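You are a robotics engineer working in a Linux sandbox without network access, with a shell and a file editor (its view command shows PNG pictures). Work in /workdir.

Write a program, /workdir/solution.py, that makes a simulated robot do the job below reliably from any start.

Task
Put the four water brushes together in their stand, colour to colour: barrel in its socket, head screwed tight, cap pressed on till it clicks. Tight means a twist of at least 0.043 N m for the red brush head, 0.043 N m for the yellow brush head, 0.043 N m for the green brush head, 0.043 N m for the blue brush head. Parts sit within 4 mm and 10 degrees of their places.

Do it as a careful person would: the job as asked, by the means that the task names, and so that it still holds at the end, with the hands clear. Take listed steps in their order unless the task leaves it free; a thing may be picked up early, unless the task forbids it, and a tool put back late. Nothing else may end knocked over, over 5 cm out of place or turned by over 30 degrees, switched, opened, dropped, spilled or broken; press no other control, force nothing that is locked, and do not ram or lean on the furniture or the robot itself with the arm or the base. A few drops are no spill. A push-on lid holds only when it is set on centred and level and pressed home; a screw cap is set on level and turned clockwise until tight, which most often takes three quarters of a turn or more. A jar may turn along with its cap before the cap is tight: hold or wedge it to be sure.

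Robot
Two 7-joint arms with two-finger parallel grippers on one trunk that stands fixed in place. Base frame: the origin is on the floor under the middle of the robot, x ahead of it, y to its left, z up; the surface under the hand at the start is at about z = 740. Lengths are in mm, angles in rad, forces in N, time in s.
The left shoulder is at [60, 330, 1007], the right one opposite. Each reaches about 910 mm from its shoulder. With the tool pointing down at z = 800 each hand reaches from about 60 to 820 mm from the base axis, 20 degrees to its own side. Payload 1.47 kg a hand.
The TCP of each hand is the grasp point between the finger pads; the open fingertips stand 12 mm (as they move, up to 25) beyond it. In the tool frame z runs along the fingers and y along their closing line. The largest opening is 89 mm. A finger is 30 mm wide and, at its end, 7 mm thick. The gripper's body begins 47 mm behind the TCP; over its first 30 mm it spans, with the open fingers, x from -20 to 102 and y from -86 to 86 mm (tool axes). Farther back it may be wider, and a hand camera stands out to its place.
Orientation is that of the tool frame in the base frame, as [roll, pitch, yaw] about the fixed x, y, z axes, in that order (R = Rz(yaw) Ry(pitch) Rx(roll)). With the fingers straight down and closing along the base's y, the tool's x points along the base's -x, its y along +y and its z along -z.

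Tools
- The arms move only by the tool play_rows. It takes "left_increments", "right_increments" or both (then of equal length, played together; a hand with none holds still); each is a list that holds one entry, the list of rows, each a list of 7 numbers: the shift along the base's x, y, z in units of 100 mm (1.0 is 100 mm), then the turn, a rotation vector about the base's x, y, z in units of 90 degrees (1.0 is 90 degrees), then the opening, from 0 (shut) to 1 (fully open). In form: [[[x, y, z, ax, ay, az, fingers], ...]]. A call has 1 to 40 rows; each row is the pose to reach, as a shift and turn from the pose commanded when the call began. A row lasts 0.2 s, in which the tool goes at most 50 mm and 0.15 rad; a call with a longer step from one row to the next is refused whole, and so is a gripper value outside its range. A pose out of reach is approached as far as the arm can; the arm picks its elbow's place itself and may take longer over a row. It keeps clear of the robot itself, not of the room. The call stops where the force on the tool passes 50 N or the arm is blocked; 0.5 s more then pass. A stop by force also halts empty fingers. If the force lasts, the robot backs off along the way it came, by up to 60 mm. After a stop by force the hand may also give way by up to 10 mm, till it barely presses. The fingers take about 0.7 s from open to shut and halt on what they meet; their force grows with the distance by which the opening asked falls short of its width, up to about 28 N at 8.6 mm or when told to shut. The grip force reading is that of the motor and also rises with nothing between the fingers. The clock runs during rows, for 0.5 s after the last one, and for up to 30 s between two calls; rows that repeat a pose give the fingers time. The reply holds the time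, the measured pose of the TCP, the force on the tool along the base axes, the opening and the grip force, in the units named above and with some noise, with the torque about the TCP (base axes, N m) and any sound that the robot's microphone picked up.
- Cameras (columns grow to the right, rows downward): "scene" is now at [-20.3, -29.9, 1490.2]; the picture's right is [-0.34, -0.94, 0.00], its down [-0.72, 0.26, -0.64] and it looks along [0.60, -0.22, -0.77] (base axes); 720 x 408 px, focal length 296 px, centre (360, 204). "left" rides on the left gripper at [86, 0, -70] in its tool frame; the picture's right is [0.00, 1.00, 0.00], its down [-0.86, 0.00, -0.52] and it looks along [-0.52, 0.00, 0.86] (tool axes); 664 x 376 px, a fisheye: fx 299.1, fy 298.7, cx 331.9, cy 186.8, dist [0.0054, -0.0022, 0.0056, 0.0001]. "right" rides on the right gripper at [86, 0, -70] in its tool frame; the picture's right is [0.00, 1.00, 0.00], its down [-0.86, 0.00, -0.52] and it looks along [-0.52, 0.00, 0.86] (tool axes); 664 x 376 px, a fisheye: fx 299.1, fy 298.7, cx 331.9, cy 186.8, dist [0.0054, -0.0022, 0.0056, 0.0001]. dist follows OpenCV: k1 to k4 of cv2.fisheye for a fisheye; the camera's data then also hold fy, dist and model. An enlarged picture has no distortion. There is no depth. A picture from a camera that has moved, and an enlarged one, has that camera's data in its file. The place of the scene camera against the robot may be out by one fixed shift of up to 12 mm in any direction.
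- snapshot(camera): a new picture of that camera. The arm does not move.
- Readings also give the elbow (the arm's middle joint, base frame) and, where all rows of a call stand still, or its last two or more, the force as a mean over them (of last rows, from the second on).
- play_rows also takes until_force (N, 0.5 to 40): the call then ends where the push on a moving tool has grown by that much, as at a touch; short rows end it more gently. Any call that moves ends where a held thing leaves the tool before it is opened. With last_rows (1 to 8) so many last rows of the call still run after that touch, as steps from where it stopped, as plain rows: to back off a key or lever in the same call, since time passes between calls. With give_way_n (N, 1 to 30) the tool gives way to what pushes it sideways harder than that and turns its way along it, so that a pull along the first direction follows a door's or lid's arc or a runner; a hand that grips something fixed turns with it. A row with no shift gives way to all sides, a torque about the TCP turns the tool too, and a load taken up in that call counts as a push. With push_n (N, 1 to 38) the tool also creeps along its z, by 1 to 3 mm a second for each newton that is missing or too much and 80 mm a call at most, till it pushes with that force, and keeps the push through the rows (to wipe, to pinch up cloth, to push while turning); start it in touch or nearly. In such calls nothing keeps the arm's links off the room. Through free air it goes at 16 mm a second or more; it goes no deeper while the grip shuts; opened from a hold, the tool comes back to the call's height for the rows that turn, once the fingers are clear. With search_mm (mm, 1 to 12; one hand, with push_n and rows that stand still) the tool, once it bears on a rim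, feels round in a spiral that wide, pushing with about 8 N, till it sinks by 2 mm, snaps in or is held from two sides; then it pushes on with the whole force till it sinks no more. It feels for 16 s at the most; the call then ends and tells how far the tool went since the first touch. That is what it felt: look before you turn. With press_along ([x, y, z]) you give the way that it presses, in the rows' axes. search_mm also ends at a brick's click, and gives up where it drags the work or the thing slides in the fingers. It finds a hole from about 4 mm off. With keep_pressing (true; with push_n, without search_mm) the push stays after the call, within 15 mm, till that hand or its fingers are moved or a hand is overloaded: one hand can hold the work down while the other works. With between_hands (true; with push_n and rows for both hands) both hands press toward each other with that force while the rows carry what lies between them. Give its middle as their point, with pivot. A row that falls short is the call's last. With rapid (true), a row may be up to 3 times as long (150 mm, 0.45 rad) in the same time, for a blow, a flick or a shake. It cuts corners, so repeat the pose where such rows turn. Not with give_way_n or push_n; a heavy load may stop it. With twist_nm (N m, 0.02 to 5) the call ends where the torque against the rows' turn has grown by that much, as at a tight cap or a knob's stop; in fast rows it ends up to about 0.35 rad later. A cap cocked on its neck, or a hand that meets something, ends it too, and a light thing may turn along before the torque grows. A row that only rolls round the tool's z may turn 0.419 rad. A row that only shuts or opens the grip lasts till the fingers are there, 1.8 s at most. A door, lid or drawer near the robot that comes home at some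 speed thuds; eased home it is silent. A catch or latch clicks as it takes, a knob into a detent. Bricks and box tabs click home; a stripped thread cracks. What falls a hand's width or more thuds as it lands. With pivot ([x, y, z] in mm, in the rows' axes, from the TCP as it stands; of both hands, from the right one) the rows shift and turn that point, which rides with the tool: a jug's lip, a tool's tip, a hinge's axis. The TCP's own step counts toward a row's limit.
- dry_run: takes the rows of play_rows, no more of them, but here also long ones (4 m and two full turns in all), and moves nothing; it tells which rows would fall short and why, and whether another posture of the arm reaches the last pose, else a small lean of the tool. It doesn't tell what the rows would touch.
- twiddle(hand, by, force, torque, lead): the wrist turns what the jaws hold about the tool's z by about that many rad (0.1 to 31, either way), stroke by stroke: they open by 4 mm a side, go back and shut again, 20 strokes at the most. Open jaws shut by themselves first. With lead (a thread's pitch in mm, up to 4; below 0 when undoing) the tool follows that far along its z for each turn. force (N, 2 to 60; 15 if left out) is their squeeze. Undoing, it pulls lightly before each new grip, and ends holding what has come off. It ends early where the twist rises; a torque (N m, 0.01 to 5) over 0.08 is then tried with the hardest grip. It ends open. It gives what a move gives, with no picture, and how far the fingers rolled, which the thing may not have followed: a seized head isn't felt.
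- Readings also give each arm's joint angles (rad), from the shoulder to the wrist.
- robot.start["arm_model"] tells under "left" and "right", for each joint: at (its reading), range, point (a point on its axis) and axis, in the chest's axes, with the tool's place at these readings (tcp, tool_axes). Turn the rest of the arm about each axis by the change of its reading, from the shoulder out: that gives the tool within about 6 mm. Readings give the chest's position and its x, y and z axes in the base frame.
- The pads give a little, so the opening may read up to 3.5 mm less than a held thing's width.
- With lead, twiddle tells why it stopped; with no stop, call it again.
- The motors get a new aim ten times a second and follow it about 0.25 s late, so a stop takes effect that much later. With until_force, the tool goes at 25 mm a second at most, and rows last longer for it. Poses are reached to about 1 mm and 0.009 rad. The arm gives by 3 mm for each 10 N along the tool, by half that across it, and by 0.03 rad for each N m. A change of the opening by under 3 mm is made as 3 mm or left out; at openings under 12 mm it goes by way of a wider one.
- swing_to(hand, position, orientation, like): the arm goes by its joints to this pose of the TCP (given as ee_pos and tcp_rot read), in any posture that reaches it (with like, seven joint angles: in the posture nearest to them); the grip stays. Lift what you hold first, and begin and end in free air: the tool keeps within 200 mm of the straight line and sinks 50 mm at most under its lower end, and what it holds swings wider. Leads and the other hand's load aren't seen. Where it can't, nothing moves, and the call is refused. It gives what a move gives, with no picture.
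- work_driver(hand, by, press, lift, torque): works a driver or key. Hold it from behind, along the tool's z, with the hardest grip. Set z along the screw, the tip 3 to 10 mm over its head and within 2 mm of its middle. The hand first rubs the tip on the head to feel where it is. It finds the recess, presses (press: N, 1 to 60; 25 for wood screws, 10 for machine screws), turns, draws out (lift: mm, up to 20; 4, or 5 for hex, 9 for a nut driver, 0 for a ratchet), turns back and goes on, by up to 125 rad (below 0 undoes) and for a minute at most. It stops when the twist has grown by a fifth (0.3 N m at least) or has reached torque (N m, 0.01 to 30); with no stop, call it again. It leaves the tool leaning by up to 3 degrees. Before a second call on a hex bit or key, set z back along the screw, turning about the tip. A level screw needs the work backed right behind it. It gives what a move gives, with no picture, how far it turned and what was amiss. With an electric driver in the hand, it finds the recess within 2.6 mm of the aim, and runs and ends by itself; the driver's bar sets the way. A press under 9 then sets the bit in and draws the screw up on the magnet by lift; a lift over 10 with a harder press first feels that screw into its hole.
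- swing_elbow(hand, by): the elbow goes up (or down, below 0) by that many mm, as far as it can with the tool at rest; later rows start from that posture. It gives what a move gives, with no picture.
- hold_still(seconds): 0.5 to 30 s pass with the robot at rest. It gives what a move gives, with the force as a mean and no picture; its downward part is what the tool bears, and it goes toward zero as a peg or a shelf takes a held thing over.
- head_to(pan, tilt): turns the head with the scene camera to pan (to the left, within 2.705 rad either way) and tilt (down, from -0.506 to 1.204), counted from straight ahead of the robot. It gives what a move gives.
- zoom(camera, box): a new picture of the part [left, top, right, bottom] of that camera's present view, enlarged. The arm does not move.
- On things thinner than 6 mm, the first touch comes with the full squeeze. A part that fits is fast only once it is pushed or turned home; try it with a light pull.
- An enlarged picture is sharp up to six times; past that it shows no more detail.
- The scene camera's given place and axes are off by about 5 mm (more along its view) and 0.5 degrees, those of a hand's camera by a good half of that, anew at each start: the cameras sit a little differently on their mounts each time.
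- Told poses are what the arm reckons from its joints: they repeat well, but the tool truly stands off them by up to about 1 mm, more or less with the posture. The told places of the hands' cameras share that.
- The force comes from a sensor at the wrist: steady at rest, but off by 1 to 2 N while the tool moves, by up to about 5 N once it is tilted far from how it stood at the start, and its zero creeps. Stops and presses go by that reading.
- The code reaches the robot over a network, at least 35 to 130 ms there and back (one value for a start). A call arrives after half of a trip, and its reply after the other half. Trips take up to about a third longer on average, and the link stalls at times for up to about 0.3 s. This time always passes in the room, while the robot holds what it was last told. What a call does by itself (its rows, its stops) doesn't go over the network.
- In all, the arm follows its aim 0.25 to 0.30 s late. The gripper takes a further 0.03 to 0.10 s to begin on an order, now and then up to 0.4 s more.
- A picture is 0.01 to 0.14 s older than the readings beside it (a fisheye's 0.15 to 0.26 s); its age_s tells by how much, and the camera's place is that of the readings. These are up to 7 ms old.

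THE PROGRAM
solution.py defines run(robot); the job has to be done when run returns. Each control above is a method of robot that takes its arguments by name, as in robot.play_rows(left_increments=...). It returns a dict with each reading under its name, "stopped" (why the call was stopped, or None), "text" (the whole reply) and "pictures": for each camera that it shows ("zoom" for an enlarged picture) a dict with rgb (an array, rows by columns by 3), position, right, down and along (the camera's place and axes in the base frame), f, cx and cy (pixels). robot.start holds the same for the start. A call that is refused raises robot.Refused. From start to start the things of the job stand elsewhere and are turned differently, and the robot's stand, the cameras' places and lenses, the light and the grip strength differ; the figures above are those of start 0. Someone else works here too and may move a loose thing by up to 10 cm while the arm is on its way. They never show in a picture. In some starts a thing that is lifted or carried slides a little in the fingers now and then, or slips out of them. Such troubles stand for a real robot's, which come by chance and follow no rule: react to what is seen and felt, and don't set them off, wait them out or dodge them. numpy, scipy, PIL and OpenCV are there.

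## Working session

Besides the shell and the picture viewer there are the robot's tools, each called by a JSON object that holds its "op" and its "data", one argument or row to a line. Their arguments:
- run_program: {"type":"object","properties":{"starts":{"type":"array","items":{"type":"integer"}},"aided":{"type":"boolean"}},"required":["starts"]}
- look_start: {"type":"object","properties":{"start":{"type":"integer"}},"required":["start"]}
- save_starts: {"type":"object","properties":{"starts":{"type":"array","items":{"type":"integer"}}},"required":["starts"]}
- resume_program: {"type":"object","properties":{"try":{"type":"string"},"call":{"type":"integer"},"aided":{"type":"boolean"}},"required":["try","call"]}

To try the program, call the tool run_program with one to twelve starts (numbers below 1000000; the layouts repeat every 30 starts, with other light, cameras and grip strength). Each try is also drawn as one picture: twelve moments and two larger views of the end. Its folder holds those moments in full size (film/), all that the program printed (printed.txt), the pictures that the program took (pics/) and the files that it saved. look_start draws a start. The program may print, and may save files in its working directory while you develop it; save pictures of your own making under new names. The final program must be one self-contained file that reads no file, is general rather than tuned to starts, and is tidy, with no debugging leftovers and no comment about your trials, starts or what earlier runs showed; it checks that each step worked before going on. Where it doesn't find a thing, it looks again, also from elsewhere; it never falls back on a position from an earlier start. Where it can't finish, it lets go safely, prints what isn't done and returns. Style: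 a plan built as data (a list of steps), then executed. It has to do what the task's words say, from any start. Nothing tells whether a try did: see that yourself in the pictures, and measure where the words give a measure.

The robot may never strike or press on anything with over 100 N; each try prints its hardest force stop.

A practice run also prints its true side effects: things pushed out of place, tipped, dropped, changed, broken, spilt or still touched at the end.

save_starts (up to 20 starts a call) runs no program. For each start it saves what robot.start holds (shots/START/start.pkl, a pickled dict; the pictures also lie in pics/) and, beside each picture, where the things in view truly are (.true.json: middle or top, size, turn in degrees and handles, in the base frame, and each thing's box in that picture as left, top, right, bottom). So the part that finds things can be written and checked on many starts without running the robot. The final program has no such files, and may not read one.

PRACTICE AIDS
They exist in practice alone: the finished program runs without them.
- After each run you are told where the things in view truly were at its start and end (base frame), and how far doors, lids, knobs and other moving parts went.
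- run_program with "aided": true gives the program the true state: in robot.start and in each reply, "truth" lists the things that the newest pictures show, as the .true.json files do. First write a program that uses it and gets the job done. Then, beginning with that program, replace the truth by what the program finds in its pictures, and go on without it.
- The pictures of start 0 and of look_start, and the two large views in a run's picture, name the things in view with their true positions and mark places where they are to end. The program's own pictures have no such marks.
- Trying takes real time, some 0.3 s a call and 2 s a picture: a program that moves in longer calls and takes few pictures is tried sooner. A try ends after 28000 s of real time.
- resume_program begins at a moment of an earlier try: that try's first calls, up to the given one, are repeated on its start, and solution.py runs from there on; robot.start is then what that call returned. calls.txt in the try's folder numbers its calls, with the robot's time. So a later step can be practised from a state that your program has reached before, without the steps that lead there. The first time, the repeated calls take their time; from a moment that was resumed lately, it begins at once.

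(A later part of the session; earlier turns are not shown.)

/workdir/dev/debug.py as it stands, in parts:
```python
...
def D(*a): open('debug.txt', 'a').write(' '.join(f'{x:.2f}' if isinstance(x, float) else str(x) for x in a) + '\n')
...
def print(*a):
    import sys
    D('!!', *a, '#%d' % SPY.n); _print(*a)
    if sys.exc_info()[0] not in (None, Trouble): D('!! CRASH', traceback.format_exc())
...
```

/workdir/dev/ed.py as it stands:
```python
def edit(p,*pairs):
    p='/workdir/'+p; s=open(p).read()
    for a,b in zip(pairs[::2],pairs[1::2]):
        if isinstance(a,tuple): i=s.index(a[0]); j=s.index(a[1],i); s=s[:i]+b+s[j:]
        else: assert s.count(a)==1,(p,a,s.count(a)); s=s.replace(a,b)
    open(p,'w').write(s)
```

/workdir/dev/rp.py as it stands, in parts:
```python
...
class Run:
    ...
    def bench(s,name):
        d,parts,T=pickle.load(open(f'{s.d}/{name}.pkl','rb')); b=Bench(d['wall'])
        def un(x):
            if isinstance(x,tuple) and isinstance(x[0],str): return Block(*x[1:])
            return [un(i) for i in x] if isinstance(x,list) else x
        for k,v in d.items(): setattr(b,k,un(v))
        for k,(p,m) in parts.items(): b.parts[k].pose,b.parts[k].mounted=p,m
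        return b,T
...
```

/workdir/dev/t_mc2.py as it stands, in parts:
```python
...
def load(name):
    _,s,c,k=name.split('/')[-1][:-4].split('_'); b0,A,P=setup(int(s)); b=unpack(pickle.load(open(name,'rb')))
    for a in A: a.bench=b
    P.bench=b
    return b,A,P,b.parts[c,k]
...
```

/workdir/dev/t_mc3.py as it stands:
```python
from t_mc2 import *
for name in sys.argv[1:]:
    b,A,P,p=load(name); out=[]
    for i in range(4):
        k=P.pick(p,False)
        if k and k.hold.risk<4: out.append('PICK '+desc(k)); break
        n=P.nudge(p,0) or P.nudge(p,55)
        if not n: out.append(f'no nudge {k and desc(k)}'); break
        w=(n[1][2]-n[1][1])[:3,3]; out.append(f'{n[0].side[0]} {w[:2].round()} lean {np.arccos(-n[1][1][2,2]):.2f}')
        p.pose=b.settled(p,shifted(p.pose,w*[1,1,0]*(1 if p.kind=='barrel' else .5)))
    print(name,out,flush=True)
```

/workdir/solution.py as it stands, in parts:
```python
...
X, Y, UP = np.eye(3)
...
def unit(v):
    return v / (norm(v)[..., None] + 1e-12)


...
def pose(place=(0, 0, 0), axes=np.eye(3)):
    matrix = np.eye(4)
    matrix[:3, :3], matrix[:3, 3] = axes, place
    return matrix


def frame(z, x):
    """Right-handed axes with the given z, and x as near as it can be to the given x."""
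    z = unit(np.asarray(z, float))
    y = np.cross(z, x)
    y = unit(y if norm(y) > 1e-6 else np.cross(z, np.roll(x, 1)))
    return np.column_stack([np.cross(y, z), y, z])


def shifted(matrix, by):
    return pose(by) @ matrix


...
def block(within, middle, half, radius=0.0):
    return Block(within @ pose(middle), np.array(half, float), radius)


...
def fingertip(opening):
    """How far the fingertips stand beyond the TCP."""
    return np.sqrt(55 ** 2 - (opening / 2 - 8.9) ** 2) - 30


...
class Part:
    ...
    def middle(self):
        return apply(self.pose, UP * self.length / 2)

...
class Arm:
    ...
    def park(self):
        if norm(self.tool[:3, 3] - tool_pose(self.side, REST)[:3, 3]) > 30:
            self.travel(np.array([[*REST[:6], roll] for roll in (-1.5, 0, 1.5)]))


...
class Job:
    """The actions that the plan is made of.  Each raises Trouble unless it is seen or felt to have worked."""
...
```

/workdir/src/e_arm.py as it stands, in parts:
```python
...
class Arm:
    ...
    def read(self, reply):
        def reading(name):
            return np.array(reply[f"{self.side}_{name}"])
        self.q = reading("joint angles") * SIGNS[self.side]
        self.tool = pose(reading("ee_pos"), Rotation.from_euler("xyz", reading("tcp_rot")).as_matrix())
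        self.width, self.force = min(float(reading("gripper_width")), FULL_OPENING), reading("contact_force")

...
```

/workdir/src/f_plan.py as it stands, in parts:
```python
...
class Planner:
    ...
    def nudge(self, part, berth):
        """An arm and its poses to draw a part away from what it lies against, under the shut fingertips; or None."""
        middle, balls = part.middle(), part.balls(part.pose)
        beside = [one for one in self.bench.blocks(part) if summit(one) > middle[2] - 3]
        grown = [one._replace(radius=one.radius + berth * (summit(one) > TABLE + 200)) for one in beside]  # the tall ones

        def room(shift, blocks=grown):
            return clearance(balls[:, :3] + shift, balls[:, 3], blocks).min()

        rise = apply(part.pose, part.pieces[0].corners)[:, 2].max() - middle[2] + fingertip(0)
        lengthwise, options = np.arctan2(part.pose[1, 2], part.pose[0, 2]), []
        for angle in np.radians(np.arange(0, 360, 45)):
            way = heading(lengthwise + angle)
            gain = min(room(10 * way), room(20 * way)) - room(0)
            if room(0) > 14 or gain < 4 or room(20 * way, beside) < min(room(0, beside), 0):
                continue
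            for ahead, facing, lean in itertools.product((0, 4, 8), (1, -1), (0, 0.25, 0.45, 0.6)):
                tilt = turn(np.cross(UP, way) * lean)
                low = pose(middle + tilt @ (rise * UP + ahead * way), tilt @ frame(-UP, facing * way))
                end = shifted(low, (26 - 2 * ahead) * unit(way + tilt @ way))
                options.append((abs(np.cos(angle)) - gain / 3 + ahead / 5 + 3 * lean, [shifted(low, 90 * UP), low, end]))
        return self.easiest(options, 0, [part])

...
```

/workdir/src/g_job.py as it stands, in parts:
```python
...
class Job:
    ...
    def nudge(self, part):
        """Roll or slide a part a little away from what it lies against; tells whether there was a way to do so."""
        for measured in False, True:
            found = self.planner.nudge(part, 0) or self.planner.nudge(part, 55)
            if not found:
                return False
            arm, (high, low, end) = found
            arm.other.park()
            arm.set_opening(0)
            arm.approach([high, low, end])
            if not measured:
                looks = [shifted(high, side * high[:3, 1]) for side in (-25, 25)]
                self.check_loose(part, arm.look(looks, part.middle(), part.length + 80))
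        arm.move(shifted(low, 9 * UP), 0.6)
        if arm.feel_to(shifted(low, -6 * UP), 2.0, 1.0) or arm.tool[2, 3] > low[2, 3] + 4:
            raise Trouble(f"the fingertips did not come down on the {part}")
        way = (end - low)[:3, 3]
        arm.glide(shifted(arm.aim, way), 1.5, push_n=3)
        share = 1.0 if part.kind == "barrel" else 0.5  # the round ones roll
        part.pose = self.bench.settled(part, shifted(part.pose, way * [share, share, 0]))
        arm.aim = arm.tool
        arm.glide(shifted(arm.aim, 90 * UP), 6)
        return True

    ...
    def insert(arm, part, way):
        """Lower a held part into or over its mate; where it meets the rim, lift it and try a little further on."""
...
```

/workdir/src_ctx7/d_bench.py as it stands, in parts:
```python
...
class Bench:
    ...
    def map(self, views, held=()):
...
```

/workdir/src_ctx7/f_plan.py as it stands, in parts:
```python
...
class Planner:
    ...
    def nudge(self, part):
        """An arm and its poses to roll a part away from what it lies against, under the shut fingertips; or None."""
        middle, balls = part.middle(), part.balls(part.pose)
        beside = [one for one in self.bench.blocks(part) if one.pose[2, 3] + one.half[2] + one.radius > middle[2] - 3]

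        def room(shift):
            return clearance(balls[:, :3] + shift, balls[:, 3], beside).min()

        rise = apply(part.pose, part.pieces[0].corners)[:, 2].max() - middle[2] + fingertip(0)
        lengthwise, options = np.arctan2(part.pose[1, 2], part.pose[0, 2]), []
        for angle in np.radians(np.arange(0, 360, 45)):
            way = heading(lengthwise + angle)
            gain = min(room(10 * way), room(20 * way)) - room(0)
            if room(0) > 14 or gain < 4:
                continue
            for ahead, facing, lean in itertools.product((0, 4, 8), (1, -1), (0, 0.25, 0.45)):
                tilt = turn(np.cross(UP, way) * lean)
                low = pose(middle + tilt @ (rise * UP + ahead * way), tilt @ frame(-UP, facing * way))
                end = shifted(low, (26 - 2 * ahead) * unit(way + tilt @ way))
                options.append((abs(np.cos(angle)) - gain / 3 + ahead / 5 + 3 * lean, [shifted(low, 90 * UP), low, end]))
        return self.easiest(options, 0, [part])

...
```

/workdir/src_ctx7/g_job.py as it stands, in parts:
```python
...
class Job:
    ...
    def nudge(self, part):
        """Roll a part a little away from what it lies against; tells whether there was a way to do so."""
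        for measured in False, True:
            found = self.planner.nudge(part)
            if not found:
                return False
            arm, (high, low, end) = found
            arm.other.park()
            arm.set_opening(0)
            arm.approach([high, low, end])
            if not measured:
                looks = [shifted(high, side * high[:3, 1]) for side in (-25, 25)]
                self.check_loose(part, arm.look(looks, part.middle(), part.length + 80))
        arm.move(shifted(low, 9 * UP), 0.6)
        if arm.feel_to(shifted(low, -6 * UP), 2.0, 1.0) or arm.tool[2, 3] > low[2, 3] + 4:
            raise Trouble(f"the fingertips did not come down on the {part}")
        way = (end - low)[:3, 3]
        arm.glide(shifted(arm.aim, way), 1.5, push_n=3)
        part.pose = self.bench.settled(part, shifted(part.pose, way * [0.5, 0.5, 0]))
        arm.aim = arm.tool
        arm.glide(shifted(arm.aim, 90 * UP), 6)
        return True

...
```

```bash
cd /workdir; grep -n "would not go on" -B9 runs/039_start8/debug.txt | cut -c1-150; ls runs/039_start8/d*grip.jpg runs/039_start8/d*stand.jpg; python3 - <<'E'
import cv2,glob,numpy as np
fs=sorted(glob.glob('runs/039_start8/d*grip.jpg'))[:6]
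cv2.imwrite('pics/m1.png',np.hstack([cv2.resize(cv2.imread(f),(300,300)) for f in fs]))
E
```

```text
13-  FLIPPED
14-  pick red barrel right (35, 0, 0, 0, 0) m4.5 cost 1.0 M cpu 0.28
15-  took True w 20.00 F [ 0.5  0.3 -0.3] off [ 0.1  0.3 -0.1]
16-  stand ag 0.83 seen 0.75 moved [-2.4 -2.6 -0.4] err [-1.6 -3. ]
17-  grip ag 0.83 base moved [ 1.6  1.3 -0.7] turn [ 0.8 -0.9  0. ] err [ 0.1 -0.9  5. ] tilt 1/180
18-  stand ag 0.97 seen 0.50 moved [ 1.4  0.5 -1.4] err [-0.2 -2.5]
19-  grip ag 0.82 base moved [ 0.  -0.1 -0. ] turn [-0.1  0.   0. ] err [ 0.3 -0.9  5.2] tilt 0/179
20-  stand ag 0.99 seen 0.50 moved [ 0.   0.4 -1.7] err [-0.2 -2.1]
21-  insert right angle 0 cost 0.00 back/side/up [12.6  0.1 33.3] F [ 0.1  0.3 -0.8] w 20.00
22:!! stand the red barrel: the red barrel would not go on #163
--
52-  loose yellow barrel ag 0.91 rev 0.83 white 0.60 -0.13 moved [-0.7  1.  -0.2] err [ 1.4 -1.6  0. ] tilt 90/90
53-  pick yellow barrel left (35, 0, 0, 0, 0) m4.5 cost 2.7 M cpu 0.66
54-  took True w 20.00 F [ 0.4 -0.6  0.6] off [-0.1  0.2  0.2]
55-  stand ag 0.87 seen 0.67 moved [0.8 1.1 0.6] err [1.1 0.8]
56-  grip ag 0.75 base moved [ 0.2 43.9 18.1] turn [27.1 -0.1  0. ] err [-0.2  5.2  5.7] tilt 27/35
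57-  stand ag 0.82 seen 0.78 moved [-1.6  0.6 -0.2] err [-0.5  1.4]
58-  grip ag 0.77 base moved [ 1.3  4.5 -2.6] turn [ 2.7 -0.7  0. ] err [ 0.3 -0.6  5. ] tilt 3/9
59-  stand ag 0.71 seen 0.75 moved [ 0.   0.2 -0.1] err [-0.5  1.6]
60-  insert left angle 180 cost 0.00 back/side/up [12.1 -0.1 33.9] F [-0.5  0.3  0. ] w 20.00
61:!! stand the yellow barrel: the yellow barrel would not go on #370
runs/039_start8/d0065_grip.jpg
runs/039_start8/d0067_grip.jpg
runs/039_start8/d0213_grip.jpg
runs/039_start8/d0215_grip.jpg
runs/039_start8/d0285_grip.jpg
runs/039_start8/d0287_grip.jpg
runs/039_start8/d0421_grip.jpg
runs/039_start8/d0423_grip.jpg
runs/039_start8/d0501_grip.jpg
runs/039_start8/d0503_grip.jpg
runs/039_start8/d0589_grip.jpg
runs/039_start8/d0591_grip.jpgls: cannot access 'runs/039_start8/d*stand.jpg': No such file or directory
```

View /workdir/pics/m1.png

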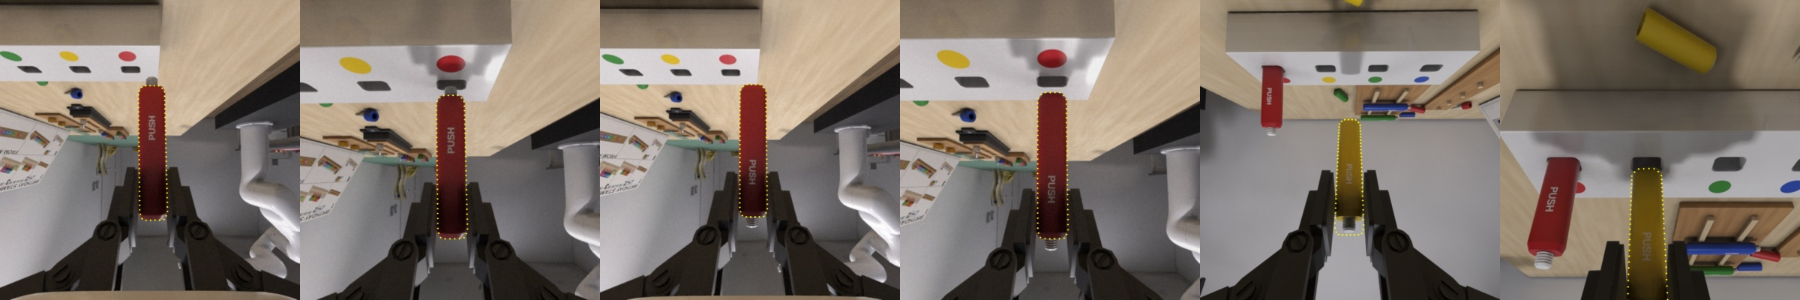

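```bash
cd /workdir; cat > dev/exp1.py <<'E'

_plan = make_plan
def make_plan(parts): return [s for s in _plan(parts) if not s.part or s.part.kind == 'barrel' and s.part.colour in ('red', 'yellow')]
_ld = Job.lay_down; ST = dict(wall=2)
def ld(self, arm):
    part = arm.load; _ld(self, arm)
    if part.kind == 'barrel' and ST['wall'] and self.mapped:
        arm.park(); self.bench.clutter = self.bench.clutter[:ST.setdefault('n', len(self.bench.clutter))]
        ST['wall'] -= 1; m = part.middle(); side = unit(np.cross(part.pose[:3, 2], UP)); side *= np.sign(side @ Y)
        self.bench.clutter = self.bench.clutter + [block(pose(m + side * 45, frame(UP, side)), 0 * UP, [5, 80, 210])]; D('  FAKE WALL', m, side)
_so = Job.set_on
def so(self, *a):
    self.bench.clutter = self.bench.clutter[:ST.get('n', 99)]; return _so(self, *a)
Job.lay_down, Job.set_on = ld, so
E
cat src/*.py dev/debug.py dev/exp1.py > solution.py; python3 -c "import solution"
```

```text
(no output)
```

{"op": "run_program", "data": {
  "starts": [8],
  "aided": true
}}

```text
start 8: the program ran to its end; ended at 390 s after 201 calls; force stops 0; side effects: none; picture: runs/040_start8/film.png
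truly, at the start (base frame, mm): brush stand middle [571.0, -172.0, 760.0], turned 0.0 degrees; red brush barrel middle [647.0, -414.0, 764.0], turned -90.0 degrees; yellow brush barrel middle [647.0, -310.0, 764.0], turned -90.0 degrees; green brush barrel middle [647.0, -466.0, 764.0], turned -90.0 degrees; blue brush barrel middle [647.0, -362.0, 764.0], turned -90.0 degrees; red brush head middle [840.0, -417.0, 748.0], turned 170.0 degrees; red brush cap middle [732.0, -419.0, 752.0], turned 179.0 degrees; yellow brush head middle [552.0, -257.0, 746.0], turned -140.0 degrees; yellow brush cap middle [560.0, -104.0, 748.0], turned 63.0 degrees; green brush head middle [638.0, -91.0, 748.0], turned -110.0 degrees; green brush cap middle [549.0, -336.0, 747.0], turned -158.0 degrees; blue brush head middle [628.0, -1.0, 746.0], turned 65.0 degrees; blue brush cap middle [733.0, -496.0, 748.0], turned -88.0 degrees; stamp frame middle [655.0, 223.0, 774.0], turned -90.0 degrees; thumb nut middle [780.0, 202.0, 756.0], turned 90.0 degrees
truly, at the end (base frame, mm): brush stand middle [571.0, -172.0, 760.0], turned 0.0 degrees; red brush barrel middle [487.0, -166.0, 799.0], turned 0.0 degrees; yellow brush barrel middle [543.0, -166.0, 799.0], turned 0.0 degrees; green brush barrel middle [646.0, -465.0, 764.0], turned -90.0 degrees; blue brush barrel middle [646.0, -361.0, 764.0], turned -90.0 degrees; red brush head middle [840.0, -417.0, 748.0], turned 170.0 degrees; red brush cap middle [732.0, -419.0, 752.0], turned 179.0 degrees; yellow brush head middle [552.0, -257.0, 746.0], turned -140.0 degrees; yellow brush cap middle [560.0, -104.0, 748.0], turned 63.0 degrees; green brush head middle [638.0, -91.0, 748.0], turned -110.0 degrees; green brush cap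 middle [549.0, -336.0, 747.0], turned -158.0 degrees; blue brush head middle [628.0, -1.0, 746.0], turned 65.0 degrees; blue brush cap middle [733.0, -496.0, 748.0], turned -88.0 degrees
stand the red barrel: the red barrel is not where it was
stand the yellow barrel: the fingertips did not come down on the yellow barrel
All four brushes are assembled.
```

```bash
cd /workdir; grep -v "stand ag\|grip ag\|missing\|REFUSED" runs/040_start8/debug.txt | cut -c1-150 | head -50
```

```text
make room round the stand #0 t 0.00
 survey #0
stand the red barrel #24 t 27.70
  pick red barrel right (25, 1, 0, 0, 0) m4.5 cost 0.4  cpu 0.27
  loose red barrel ag 0.90 rev 0.82 white 0.60 -0.40 moved [ 2.   1.  -0.2] err [-0.4  2.2  0. ] tilt 90/90
  pick red barrel right (25, 1, 0, 0, 0) m4.5 cost 0.6  cpu 0.30
  took True w 20.00 F [ 0.   0.6 -0.2] off [ 0.7 -0.3 -0.4]
  lay down red barrel #36
  FAKE WALL [400.  -20.  746.9] [ 0.  1. -0.]
  pick red barrel None cpu 0.49
  ASIDE for red barrel False
  loose red barrel ag 0.87 rev 0.78 white 0.45 -0.27 moved [ 2.7 -2.   0.5] err [ 1.2 -2.   0.4] tilt 91/90
   feel stop [402.8 -29.8 778.6] [0.6 0.1 0.6]
  NUDGE red barrel True [  2.6 -27.8   0.5] #56 err [  2.1 -34.8   0.4] tilt 91/90
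  pick red barrel right (45, 1, 0, 12, 0) m4.5 cost 2.7  cpu 0.22
  loose red barrel ag 0.00 rev 0.00 white 0.00 -0.40 moved [0. 0. 0.] err [  2.1 -34.8   0.4] tilt 91/90
  took False w 38.00 F [-0.4  0.7  0. ] off [ 48.4 -58.   49.9]
!! stand the red barrel: the red barrel is not where it was #64
 survey #65
  pick red barrel right (35, 0, 0, 0, 0) m4.5 cost 1.3 M cpu 0.65
  loose red barrel ag 0.90 rev 0.80 white 0.60 -0.13 moved [-2.8  0.6  0.1] err [-0.5 -2.   0.5] tilt 89/90
  pick red barrel right (35, 0, 0, 0, 0) m4.5 cost 1.3 M cpu 0.47
  took True w 20.40 F [ 0.3  0.1 -0.3] off [ 0.2 -0.6  0. ]
  insert right angle 0 cost 0.00 back/side/up [-0.7  0.4  0.5] F [0.  0.4 0. ] w 20.00
  mounted red barrel ag 0.99 seen 0.59 moved [-0.2 -0.1 -2.3] z 745.67 err [-0.3 -1.7 -1.8] tilt 0/0 
stand the yellow barrel #117 t 230.90
  pick yellow barrel right (25, 1, 0, 0, 0) m4.5 cost 0.5  cpu 0.31
  loose yellow barrel ag 0.85 rev 0.76 white 0.60 -0.40 moved [ 1.8  0.2 -0.5] err [-0.9 -1.   0.2] tilt 90/90
  pick yellow barrel right (25, 1, 0, 0, 0) m4.5 cost 0.5  cpu 0.31
  took True w 20.00 F [0.4 0.4 0.3] off [0.1 0.4 0.8]
  lay down yellow barrel #130
  FAKE WALL [400.  -20.  746.9] [ 0.  1. -0.]
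  pick yellow barrel None cpu 0.52
  ASIDE for yellow barrel False
  loose yellow barrel ag 0.76 rev 0.72 white -0.32 -0.27 moved [ 2.1 -5.9  7.4] err [ 0.6 -6.   7.5] tilt 88/90
   feel free [402.2 -34.1 779.8] [0.5 0.2 0.2]
  NUDGE yellow barrel None [ 2.1 -5.9  7.4] #149 err [-95.4   7.    7.5] tilt 88/90
!! stand the yellow barrel: the fingertips did not come down on the yellow barrel #149
 survey #150
  pick yellow barrel right (45, 0, 0, 0, 0) m4.5 cost 1.0 M cpu 0.41
  loose yellow barrel ag 0.93 rev 0.78 white 0.60 0.00 moved [-3.2 -0.3 -0.2] err [-0.9 -1.2  0.3] tilt 90/90
  pick yellow barrel right (35, 0, 0, 0, 0) m4.5 cost 1.8 M cpu 0.40
  took True w 20.00 F [0.1 0.4 0.5] off [-0.3  0.4 -0.6]
  insert right angle 0 cost 0.00 back/side/up [-0.5  0.6  0.5] F [-0.2  1.   0.2] w 20.00
  mounted yellow barrel ag 0.98 seen 0.59 moved [ 0.1  0.  -2.3] z 745.68 err [-0.3 -1.2 -1.8] tilt 0/0 
draw the hands back #200 t 387.70
!! All four brushes are assembled. #201
end calls 201 pics 52 wall 223.16 cpu 95.39
```

```bash
cd /workdir; python3 - <<'E'
import sys; sys.path.insert(0,'dev')
from ed import edit
edit('src/f_plan.py',
'''.max() - middle[2] + fingertip(0)
''','''.max() - middle[2]
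''',
'''                low = pose(middle + tilt @ (rise * UP + ahead * way), tilt @ frame(-UP, facing * way))
                end = shifted(low, (26 - 2 * ahead) * unit(way + tilt @ way))
''','''                if part.kind == "barrel":  # it slides under the lowest corner of the fingertips
                    touch, draw = rise * UP - tilt @ way * 11 * bool(lean), 26 * way
                else:  # it rolls under their ends
                    touch, draw = tilt @ (rise * UP + ahead * way), (26 - 2 * ahead) * unit(way + tilt @ way)
                low = pose(middle + touch + tilt @ UP * fingertip(0), tilt @ frame(-UP, facing * way))
                end = shifted(low, draw)
''')
edit('src/g_job.py','''                looks = [shifted(high, side * high[:3, 1]) for side in (-25, 25)]
''','''                looks = [shifted(high, -25 * high[:3, 1]), shifted(high, 25 * high[:3, 1] + (end - low)[:3, 3])]
''','''        share = 1.0 if part.kind == "barrel" else 0.5  # the round ones roll
''','''        share = 1.0 if part.kind == "barrel" else 0.5
''')
E
sed -i 's/m + side \* 45/m + side * 55/' dev/exp1.py; cat src/*.py dev/debug.py dev/exp1.py > solution.py; cd dev;  python3 t_mc3.py mc_*barrel.pkl
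```

```text
mc_10_green_barrel.pkl ['r [-16.  20.] lean 0.60', 'no nudge r(25,1,0,12)m0.7c11.8']
mc_15_green_barrel.pkl ['r [ 0. 26.] lean 0.25', 'r [-18. -18.] lean 0.00', 'PICK r(45,0,0,12)m2c4.3']
mc_16_green_barrel.pkl ['r [ 8. 25.] lean 0.45', 'no nudge None']
mc_3_green_barrel.pkl ['no nudge r(0,1,0,0)m0.7c5.8']
mc_4_green_barrel.pkl ['r [ 2. 26.] lean 0.60', 'r [ 2. 26.] lean 0.25', 'PICK r(0,0,0,0)m4.5c1.4']
mc_7_green_barrel.pkl ['r [ 4. 26.] lean 0.25', 'PICK r(45,1,0,0)m2c5.5']
```

{"op": "run_program", "data": {
  "starts": [8],
  "aided": true
}}

```text
start 8: the program ran to its end; ended at 380 s after 198 calls; force stops 0; side effects: none; picture: runs/041_start8/film.png
truly, at the start (base frame, mm): brush stand middle [571.0, -172.0, 760.0], turned 0.0 degrees; red brush barrel middle [647.0, -414.0, 764.0], turned -90.0 degrees; yellow brush barrel middle [647.0, -310.0, 764.0], turned -90.0 degrees; green brush barrel middle [647.0, -466.0, 764.0], turned -90.0 degrees; blue brush barrel middle [647.0, -362.0, 764.0], turned -90.0 degrees; red brush head middle [840.0, -417.0, 748.0], turned 170.0 degrees; red brush cap middle [732.0, -419.0, 752.0], turned 179.0 degrees; yellow brush head middle [552.0, -257.0, 746.0], turned -140.0 degrees; yellow brush cap middle [560.0, -104.0, 748.0], turned 63.0 degrees; green brush head middle [638.0, -91.0, 748.0], turned -110.0 degrees; green brush cap middle [549.0, -336.0, 747.0], turned -158.0 degrees; blue brush head middle [628.0, -1.0, 746.0], turned 65.0 degrees; blue brush cap middle [733.0, -496.0, 748.0], turned -88.0 degrees; stamp frame middle [655.0, 223.0, 774.0], turned -90.0 degrees; thumb nut middle [780.0, 202.0, 756.0], turned 90.0 degrees
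truly, at the end (base frame, mm): brush stand middle [571.0, -172.0, 760.0], turned 0.0 degrees; red brush barrel middle [487.0, -166.0, 799.0], turned 0.0 degrees; yellow brush barrel middle [543.0, -166.0, 799.0], turned 0.0 degrees; green brush barrel middle [646.0, -465.0, 764.0], turned -90.0 degrees; blue brush barrel middle [647.0, -361.0, 764.0], turned -90.0 degrees; red brush head middle [840.0, -417.0, 748.0], turned 170.0 degrees; red brush cap middle [732.0, -419.0, 752.0], turned 179.0 degrees; yellow brush head middle [552.0, -257.0, 746.0], turned -140.0 degrees; yellow brush cap middle [560.0, -104.0, 748.0], turned 63.0 degrees; green brush head middle [638.0, -91.0, 748.0], turned -110.0 degrees; green brush cap middle [549.0, -336.0, 747.0], turned -158.0 degrees; blue brush head middle [628.0, -1.0, 746.0], turned 65.0 degrees; blue brush cap middle [733.0, -496.0, 748.0], turned -88.0 degrees
stand the red barrel: the red barrel is not where it was
stand the yellow barrel: the fingertips did not come down on the yellow barrel
All four brushes are assembled.
```

```bash
cd /workdir; grep -v "stand ag\|grip ag\|missing\|REFUSED" runs/041_start8/debug.txt | cut -c1-150 | head -50
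```

```text
make room round the stand #0 t 0.00
 survey #0
stand the red barrel #24 t 27.00
  pick red barrel right (0, 0, 0, 0, 0) m4.5 cost 0.4  cpu 0.29
  loose red barrel ag 0.91 rev 0.82 white 0.20 -0.40 moved [ 2.1 -0.3  0.1] err [-0.6 -0.2  0.1] tilt 90/90
  pick red barrel right (0, 0, 0, 0, 0) m4.5 cost 0.4  cpu 0.28
  took True w 20.00 F [ 0.   0.8 -0.3] off [-0.1 -0.2  0.2]
  lay down red barrel #37
  FAKE WALL [400.  -20.  746.9] [ 0.  1. -0.]
  pick red barrel None cpu 0.48
  ASIDE for red barrel False
  loose red barrel ag 0.89 rev 0.77 white 0.46 -0.33 moved [-0.5 -1.6  0.1] err [-0.  -0.6  0. ] tilt 90/90
   feel stop [399.8 -17.2 782. ] [0.4 0.5 0.2]
  NUDGE red barrel True [ -0.7 -27.6   0.1] #56 err [ -0.2 -26.6   0. ] tilt 90/90
  pick red barrel right (35, 0, 0, 0, 0) m4.5 cost 2.7 M cpu 0.74
  loose red barrel ag 0.00 rev 0.00 white -0.40 -0.40 moved [0. 0. 0.] err [ -0.2 -26.6   0. ] tilt 90/90
  took False w 32.00 F [0.2 0.4 0.2] off [-29.4  -4.6  87.8]
!! stand the red barrel: the red barrel is not where it was #63
 survey #64
  pick red barrel right (35, 0, 0, 0, 0) m4.5 cost 1.6 M cpu 0.71
  loose red barrel ag 0.90 rev 0.79 white 0.60 -0.13 moved [-2.1  0.1 -0.1] err [-0.9 -0.7  0.1] tilt 90/90
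  pick red barrel right (35, 0, 0, 0, 0) m4.5 cost 2.1 M cpu 0.28
  took True w 20.00 F [ 0.3  0.5 -0.2] off [ 0.1 -0.3 -0.4]
  insert right angle 0 cost 0.00 back/side/up [-0.5 -0.2  0.5] F [ 0.1  1.2 -0.2] w 20.00
  mounted red barrel ag 0.99 seen 0.58 moved [-0.1  0.1 -3. ] z 744.96 err [ 0.  -1.9 -2.5] tilt 0/0 
stand the yellow barrel #115 t 228.10
  pick yellow barrel right (0, 0, 0, 0, 0) m4.5 cost 0.4  cpu 0.20
  loose yellow barrel ag 0.90 rev 0.79 white 0.00 -0.40 moved [ 1.3 -4.4 -3.4] err [-2.1 -2.5  0.2] tilt 90/90
  pick yellow barrel right (0, 0, 0, 0, 0) m4.5 cost 1.5  cpu 0.28
  took True w 20.00 F [-0.2  0.4  0.1] off [-0.2 -0.1  0. ]
  lay down yellow barrel #128
  FAKE WALL [400.  -20.  746.9] [ 0.  1. -0.]
  pick yellow barrel None cpu 0.53
  ASIDE for yellow barrel False
  loose yellow barrel ag 0.78 rev 0.75 white -0.28 -0.33 moved [-2.8 -3.9  6.4] err [-1.3 -5.   6.4] tilt 89/90
   feel free [397.3 -19.4 781.6] [0.1 0.1 0.3]
  NUDGE yellow barrel None [-2.8 -3.9  6.4] #146 err [-1.3 -5.   6.4] tilt 89/90
!! stand the yellow barrel: the fingertips did not come down on the yellow barrel #146
 survey #147
  pick yellow barrel right (35, 0, 0, 0, 0) m4.5 cost 1.5 M cpu 0.82
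  loose yellow barrel ag 0.92 rev 0.82 white 0.59 -0.13 moved [-3.7  0.6 -0.3] err [-1.1 -1.2  0.1] tilt 90/90
  pick yellow barrel right (35, 0, 0, 0, 0) m4.5 cost 2.2 M cpu 0.50
  took True w 20.00 F [0.2 0.1 0. ] off [0.  0.2 0.5]
  insert right angle 0 cost 0.00 back/side/up [-0.4 -0.   1.5] F [ 0.4  0.1 -0.6] w 20.00
  mounted yellow barrel ag 0.96 seen 0.58 moved [ 0.3  0.2 -3. ] z 744.97 err [ 0.1 -1.7 -2.5] tilt 0/0 
draw the hands back #197 t 378.30
!! All four brushes are assembled. #198
end calls 198 pics 52 wall 224.63 cpu 101.07
```

```bash
cd /workdir; python3 - <<'E'
import sys; sys.path.insert(0,'dev')
from ed import edit
edit('src/f_plan.py',
'''.max() - middle[2]
''','''.max() - middle[2] + fingertip(0)
''',
('''                if part.kind == "barrel":  # it slides''','''                options.append((abs(np.cos(angle))'''),
'''                low = pose(middle + tilt @ (rise * UP + ahead * way), tilt @ frame(-UP, facing * way))
                end = shifted(low, (26 - 2 * ahead) * unit(way + tilt @ way))
''','to draw a part away from what it lies against, under','to roll a part away from what it lies against, under')
edit('src/g_job.py','''        share = 1.0 if part.kind == "barrel" else 0.5
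''','','way * [share, share, 0]','way * [0.5, 0.5, 0]','"""Roll or slide a part a little','"""Roll a head or cap a little',
'''            if not found:
                return False
''','''            if not found or part.kind == "barrel":
                return False
''')
E
sed -n '/def nudge/,/return self.easiest/p' src/f_plan.py; grep -h "^  loose green barrel" runs/03[5-8]_*/debug.txt | wc -l;  python3 - <<'E'
import glob,json,numpy as np,pickle,sys
sys.path.insert(0,'/workdir/dev')
for s in range(30):
    for f in glob.glob(f'/workdir/shots/{s}/pics/*scene.true.json'):
        T=json.load(open(f)); T=T if isinstance(T,list) else T.get('things',T)
        print(s,[(t['name'].split()[0][0],[int(x) for x in t['centre']]) for t in T if t['name'].endswith('brush barrel') and t['centre'][2]<760],end='; ')
E
```

```text
    def nudge(self, part, berth):
        """An arm and its poses to roll a part away from what it lies against, under the shut fingertips; or None."""
        middle, balls = part.middle(), part.balls(part.pose)
        beside = [one for one in self.bench.blocks(part) if summit(one) > middle[2] - 3]
        grown = [one._replace(radius=one.radius + berth * (summit(one) > TABLE + 200)) for one in beside]  # the tall ones

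        def room(shift, blocks=grown):
            return clearance(balls[:, :3] + shift, balls[:, 3], blocks).min()

        rise = apply(part.pose, part.pieces[0].corners)[:, 2].max() - middle[2] + fingertip(0)
        lengthwise, options = np.arctan2(part.pose[1, 2], part.pose[0, 2]), []
        for angle in np.radians(np.arange(0, 360, 45)):
            way = heading(lengthwise + angle)
            gain = min(room(10 * way), room(20 * way)) - room(0)
            if room(0) > 14 or gain < 4 or room(20 * way, beside) < min(room(0, beside), 0):
                continue
            for ahead, facing, lean in itertools.product((0, 4, 8), (1, -1), (0, 0.25, 0.45, 0.6)):
                tilt = turn(np.cross(UP, way) * lean)
                low = pose(middle + tilt @ (rise * UP + ahead * way), tilt @ frame(-UP, facing * way))
                end = shifted(low, (26 - 2 * ahead) * unit(way + tilt @ way))
                options.append((abs(np.cos(angle)) - gain / 3 + ahead / 5 + 3 * lean, [shifted(low, 90 * UP), low, end]))
        return self.easiest(options, 0, [part])
53
0 []; 1 []; 2 []; 3 []; 4 []; 5 []; 6 []; 7 []; 8 []; 9 []; 10 []; 11 []; 12 []; 13 []; 14 []; 15 []; 16 []; 17 []; 18 []; 19 []; 20 []; 21 []; 22 []; 23 []; 24 []; 25 []; 26 []; 27 []; 28 []; 29 []; 
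```

```bash
cd /workdir; python3 - <<'E'
import sys; sys.path.insert(0,'dev')
from ed import edit
edit('src/g_job.py','if not found or part.kind == "barrel":','if not found:')
edit('src/f_plan.py','''under the shut fingertips; or None."""
        middle, balls''','''under the shut fingertips; or None."""
        if part.kind == "barrel":  # too flat to roll
            return None
        middle, balls''')
E
cat src/*.py > /tmp/s.py; python3 -m pyflakes /tmp/s.py 2>&1 | head -3; python3 -m pycodestyle --version 2>&1 | tail -1; python3 - <<'E'
import ast,re,collections
s=open('/tmp/s.py').read(); t=ast.parse(s)
words=collections.Counter(re.findall(r'[A-Za-z_]\w*',s))
defs=set()
for n in ast.walk(t):
    if isinstance(n,(ast.FunctionDef,ast.ClassDef)): defs.add(n.name)
    if isinstance(n,ast.Name) and isinstance(n.ctx,ast.Store): defs.add(n.id)
    if isinstance(n,ast.Attribute) and isinstance(n.ctx,ast.Store): defs.add(n.attr)
    if isinstance(n,ast.arg): defs.add(n.arg)
print('once',[d for d in defs if words[d]==1])
top={n.name for n in t.body if isinstance(n,(ast.FunctionDef,ast.ClassDef))}|{x.id for n in t.body if isinstance(n,ast.Assign) for y in n.targets for x in ast.walk(y) if isinstance(x,ast.Name)}
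for f in ast.walk(t):
    if isinstance(f,ast.FunctionDef):
        st={n.id for n in ast.walk(f) if isinstance(n,ast.Name) and isinstance(n.ctx,ast.Store)}|{a.arg for a in f.args.args}
        ld={n.id for n in ast.walk(f) if isinstance(n,ast.Name) and isinstance(n.ctx,ast.Load)}
        if st-ld-{'_','self'}: print('unused',f.name,st-ld-{'_','self'})
        if st&top: print('shadow',f.name,st&top)
attrs={n.attr for n in ast.walk(t) if isinstance(n,ast.Attribute) and isinstance(n.ctx,ast.Store)}-{n.attr for n in ast.walk(t) if isinstance(n,ast.Attribute) and isinstance(n.ctx,ast.Load)}
print('attrs never read',attrs)
print('long',sum(len(l)>120 for l in s.split('\n')),max(map(len,s.split('\n'))))
E
grep -n '.\{121,\}' src/*.py
```

```text
python3.13: No module named pyflakes
python3.13: No module named pycodestyle
once ['__str__']
unused within_outline {'rim'}
shadow within_outline {'rim'}
shadow route {'needed'}
shadow survey {'reached'}
shadow insert {'rim'}
attrs never read {'force'}
long 26 131
src/b_view.py:60:        return np.where(angle[..., None] < 1.05, self.centre + self.focal * local[..., :2] * (radius / aside)[..., None], -1e3)
src/c_fit.py:45:    share = np.einsum("nkc,nc->nk", outer[:, None] - window, change) / (np.sum(change * (outer - inner), 1) + 1)[:, None]
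src/c_fit.py:50:    """For each point of a shape's outlines: its place and normal, the way to the edge, the trust in that, if it shows."""
src/c_fit.py:146:                score += votes.flat[np.ravel_multi_index(np.moveaxis(index, -1, 0), shape, "clip")] * weight / len(points)
src/d_bench.py:11:    "barrel": Kind([(0, 3.5, 3.9, 0.8), (4, 6, 3.9, 0.8), (92, 6, 3.9, 0.8), (96, 4.4, 3.9, 0.8)], [(96, 3.9), (102.7, 3.9)],
src/d_bench.py:14:                 [(0, 16, 8.6, 0), (16, 30, 5, 0), (30, 49, 2.7, 0)], (10, 12, 14), (45, 38, 53, 65), 111, 108.7, 107.7, 104),
src/d_bench.py:28:        self.pieces = [Piece(look, solid(*sections)) for look, sections in ((colour, body), ("white", white)) if sections]
src/d_bench.py:29:        self.coloured = self.pieces[:1] + [Piece(None, corners) for _, corners in self.pieces[1:]]  # for pale backgrounds
src/d_bench.py:74:        probes = [(self.colour, 1, inside), (self.colour, -0.5, np.outer([-half - 9, -half - 5, half + 5, half + 9], UP))]
src/d_bench.py:155:        return [wall, *self.trunk, *self.unseen, *self.cards, *self.clutter, *self.supports(), *self.part_blocks(*without)]
src/d_bench.py:169:        return DOTS + [Piece(part.colour, np.maximum(part.pieces[0].corners + over_socket(part, part.pose[2, 3]), [-999, -999, 0]))
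src/d_bench.py:261:        vote = Vote(views, [*MAP_LOW, TABLE + 4], [*MAP_HIGH, TABLE + 56], 4.0, self.stand_blocks() + self.part_blocks())
src/d_bench.py:284:        wood = cv2.morphologyEx((floor.each("table").max(0)[:, :, 0] > 0.4).astype(np.uint8), cv2.MORPH_CLOSE, np.ones((25, 25)))
src/e_arm.py:126:        high = np.maximum([1000, 350, 1100, 500] if self.load else [1000, 600, 1400, 500], spread([self.q, goal]).max(0) + 20)
src/f_plan.py:136:                pair = [over @ pose([away * np.sin(slant), side, -away * np.cos(slant)] - CAMERA[:3, 3]) for side in sides]
src/f_plan.py:152:        if (room_along([above, tool], shut, blocks) < spare - 2 or room_along([tool, away, entry], opened, blocks) < spare - 2
src/f_plan.py:222:        grown = [one._replace(radius=one.radius + berth * (summit(one) > TABLE + 200)) for one in beside]  # the tall ones
src/f_plan.py:238:                options.append((abs(np.cos(angle)) - gain / 3 + ahead / 5 + 3 * lean, [shifted(low, 90 * UP), low, end]))
src/g_job.py:113:        found = fit(part.coloured, arm.tool @ arm.grip, [view], slack, 3 + part.length / 16, doubt=0.03, pivot=UP * part.length)
src/g_job.py:154:        gaps = {other: clearance(balls[:, :3], balls[:, 3], other.blocks(other.pose)).min() for other in self.bench.loose()}
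src/g_job.py:167:            if helps and turns_left > 1 and (not pick or awkward(part, pick)) and (self.lay_aside(part) or self.nudge(part)):
src/g_job.py:171:            if earlier and (not turns_left or arm is earlier.arm and norm(turn_between(earlier.hold.tool, pick.hold.tool)) < 0.5):
src/g_job.py:225:            if distance(part.middle(), bench.stand_blocks(), 150) < 150 and not self.planner.pick(part, False, extra=brushes):
src/g_job.py:259:            way = needed(self.planner.way_to_seat(part, arm.grip, way.angle, 0), f"the {part} sits badly in the fingers")
src/g_job.py:301:        """Bring a hand over a mounted part and measure it from there; returns the arm and the tool's pose to work at."""
src/g_job.py:303:        found = self.planner.overhead(np.array([*part.middle()[:2], TABLE + height]), opening + 4, roll, self.bench.brush(part))
```

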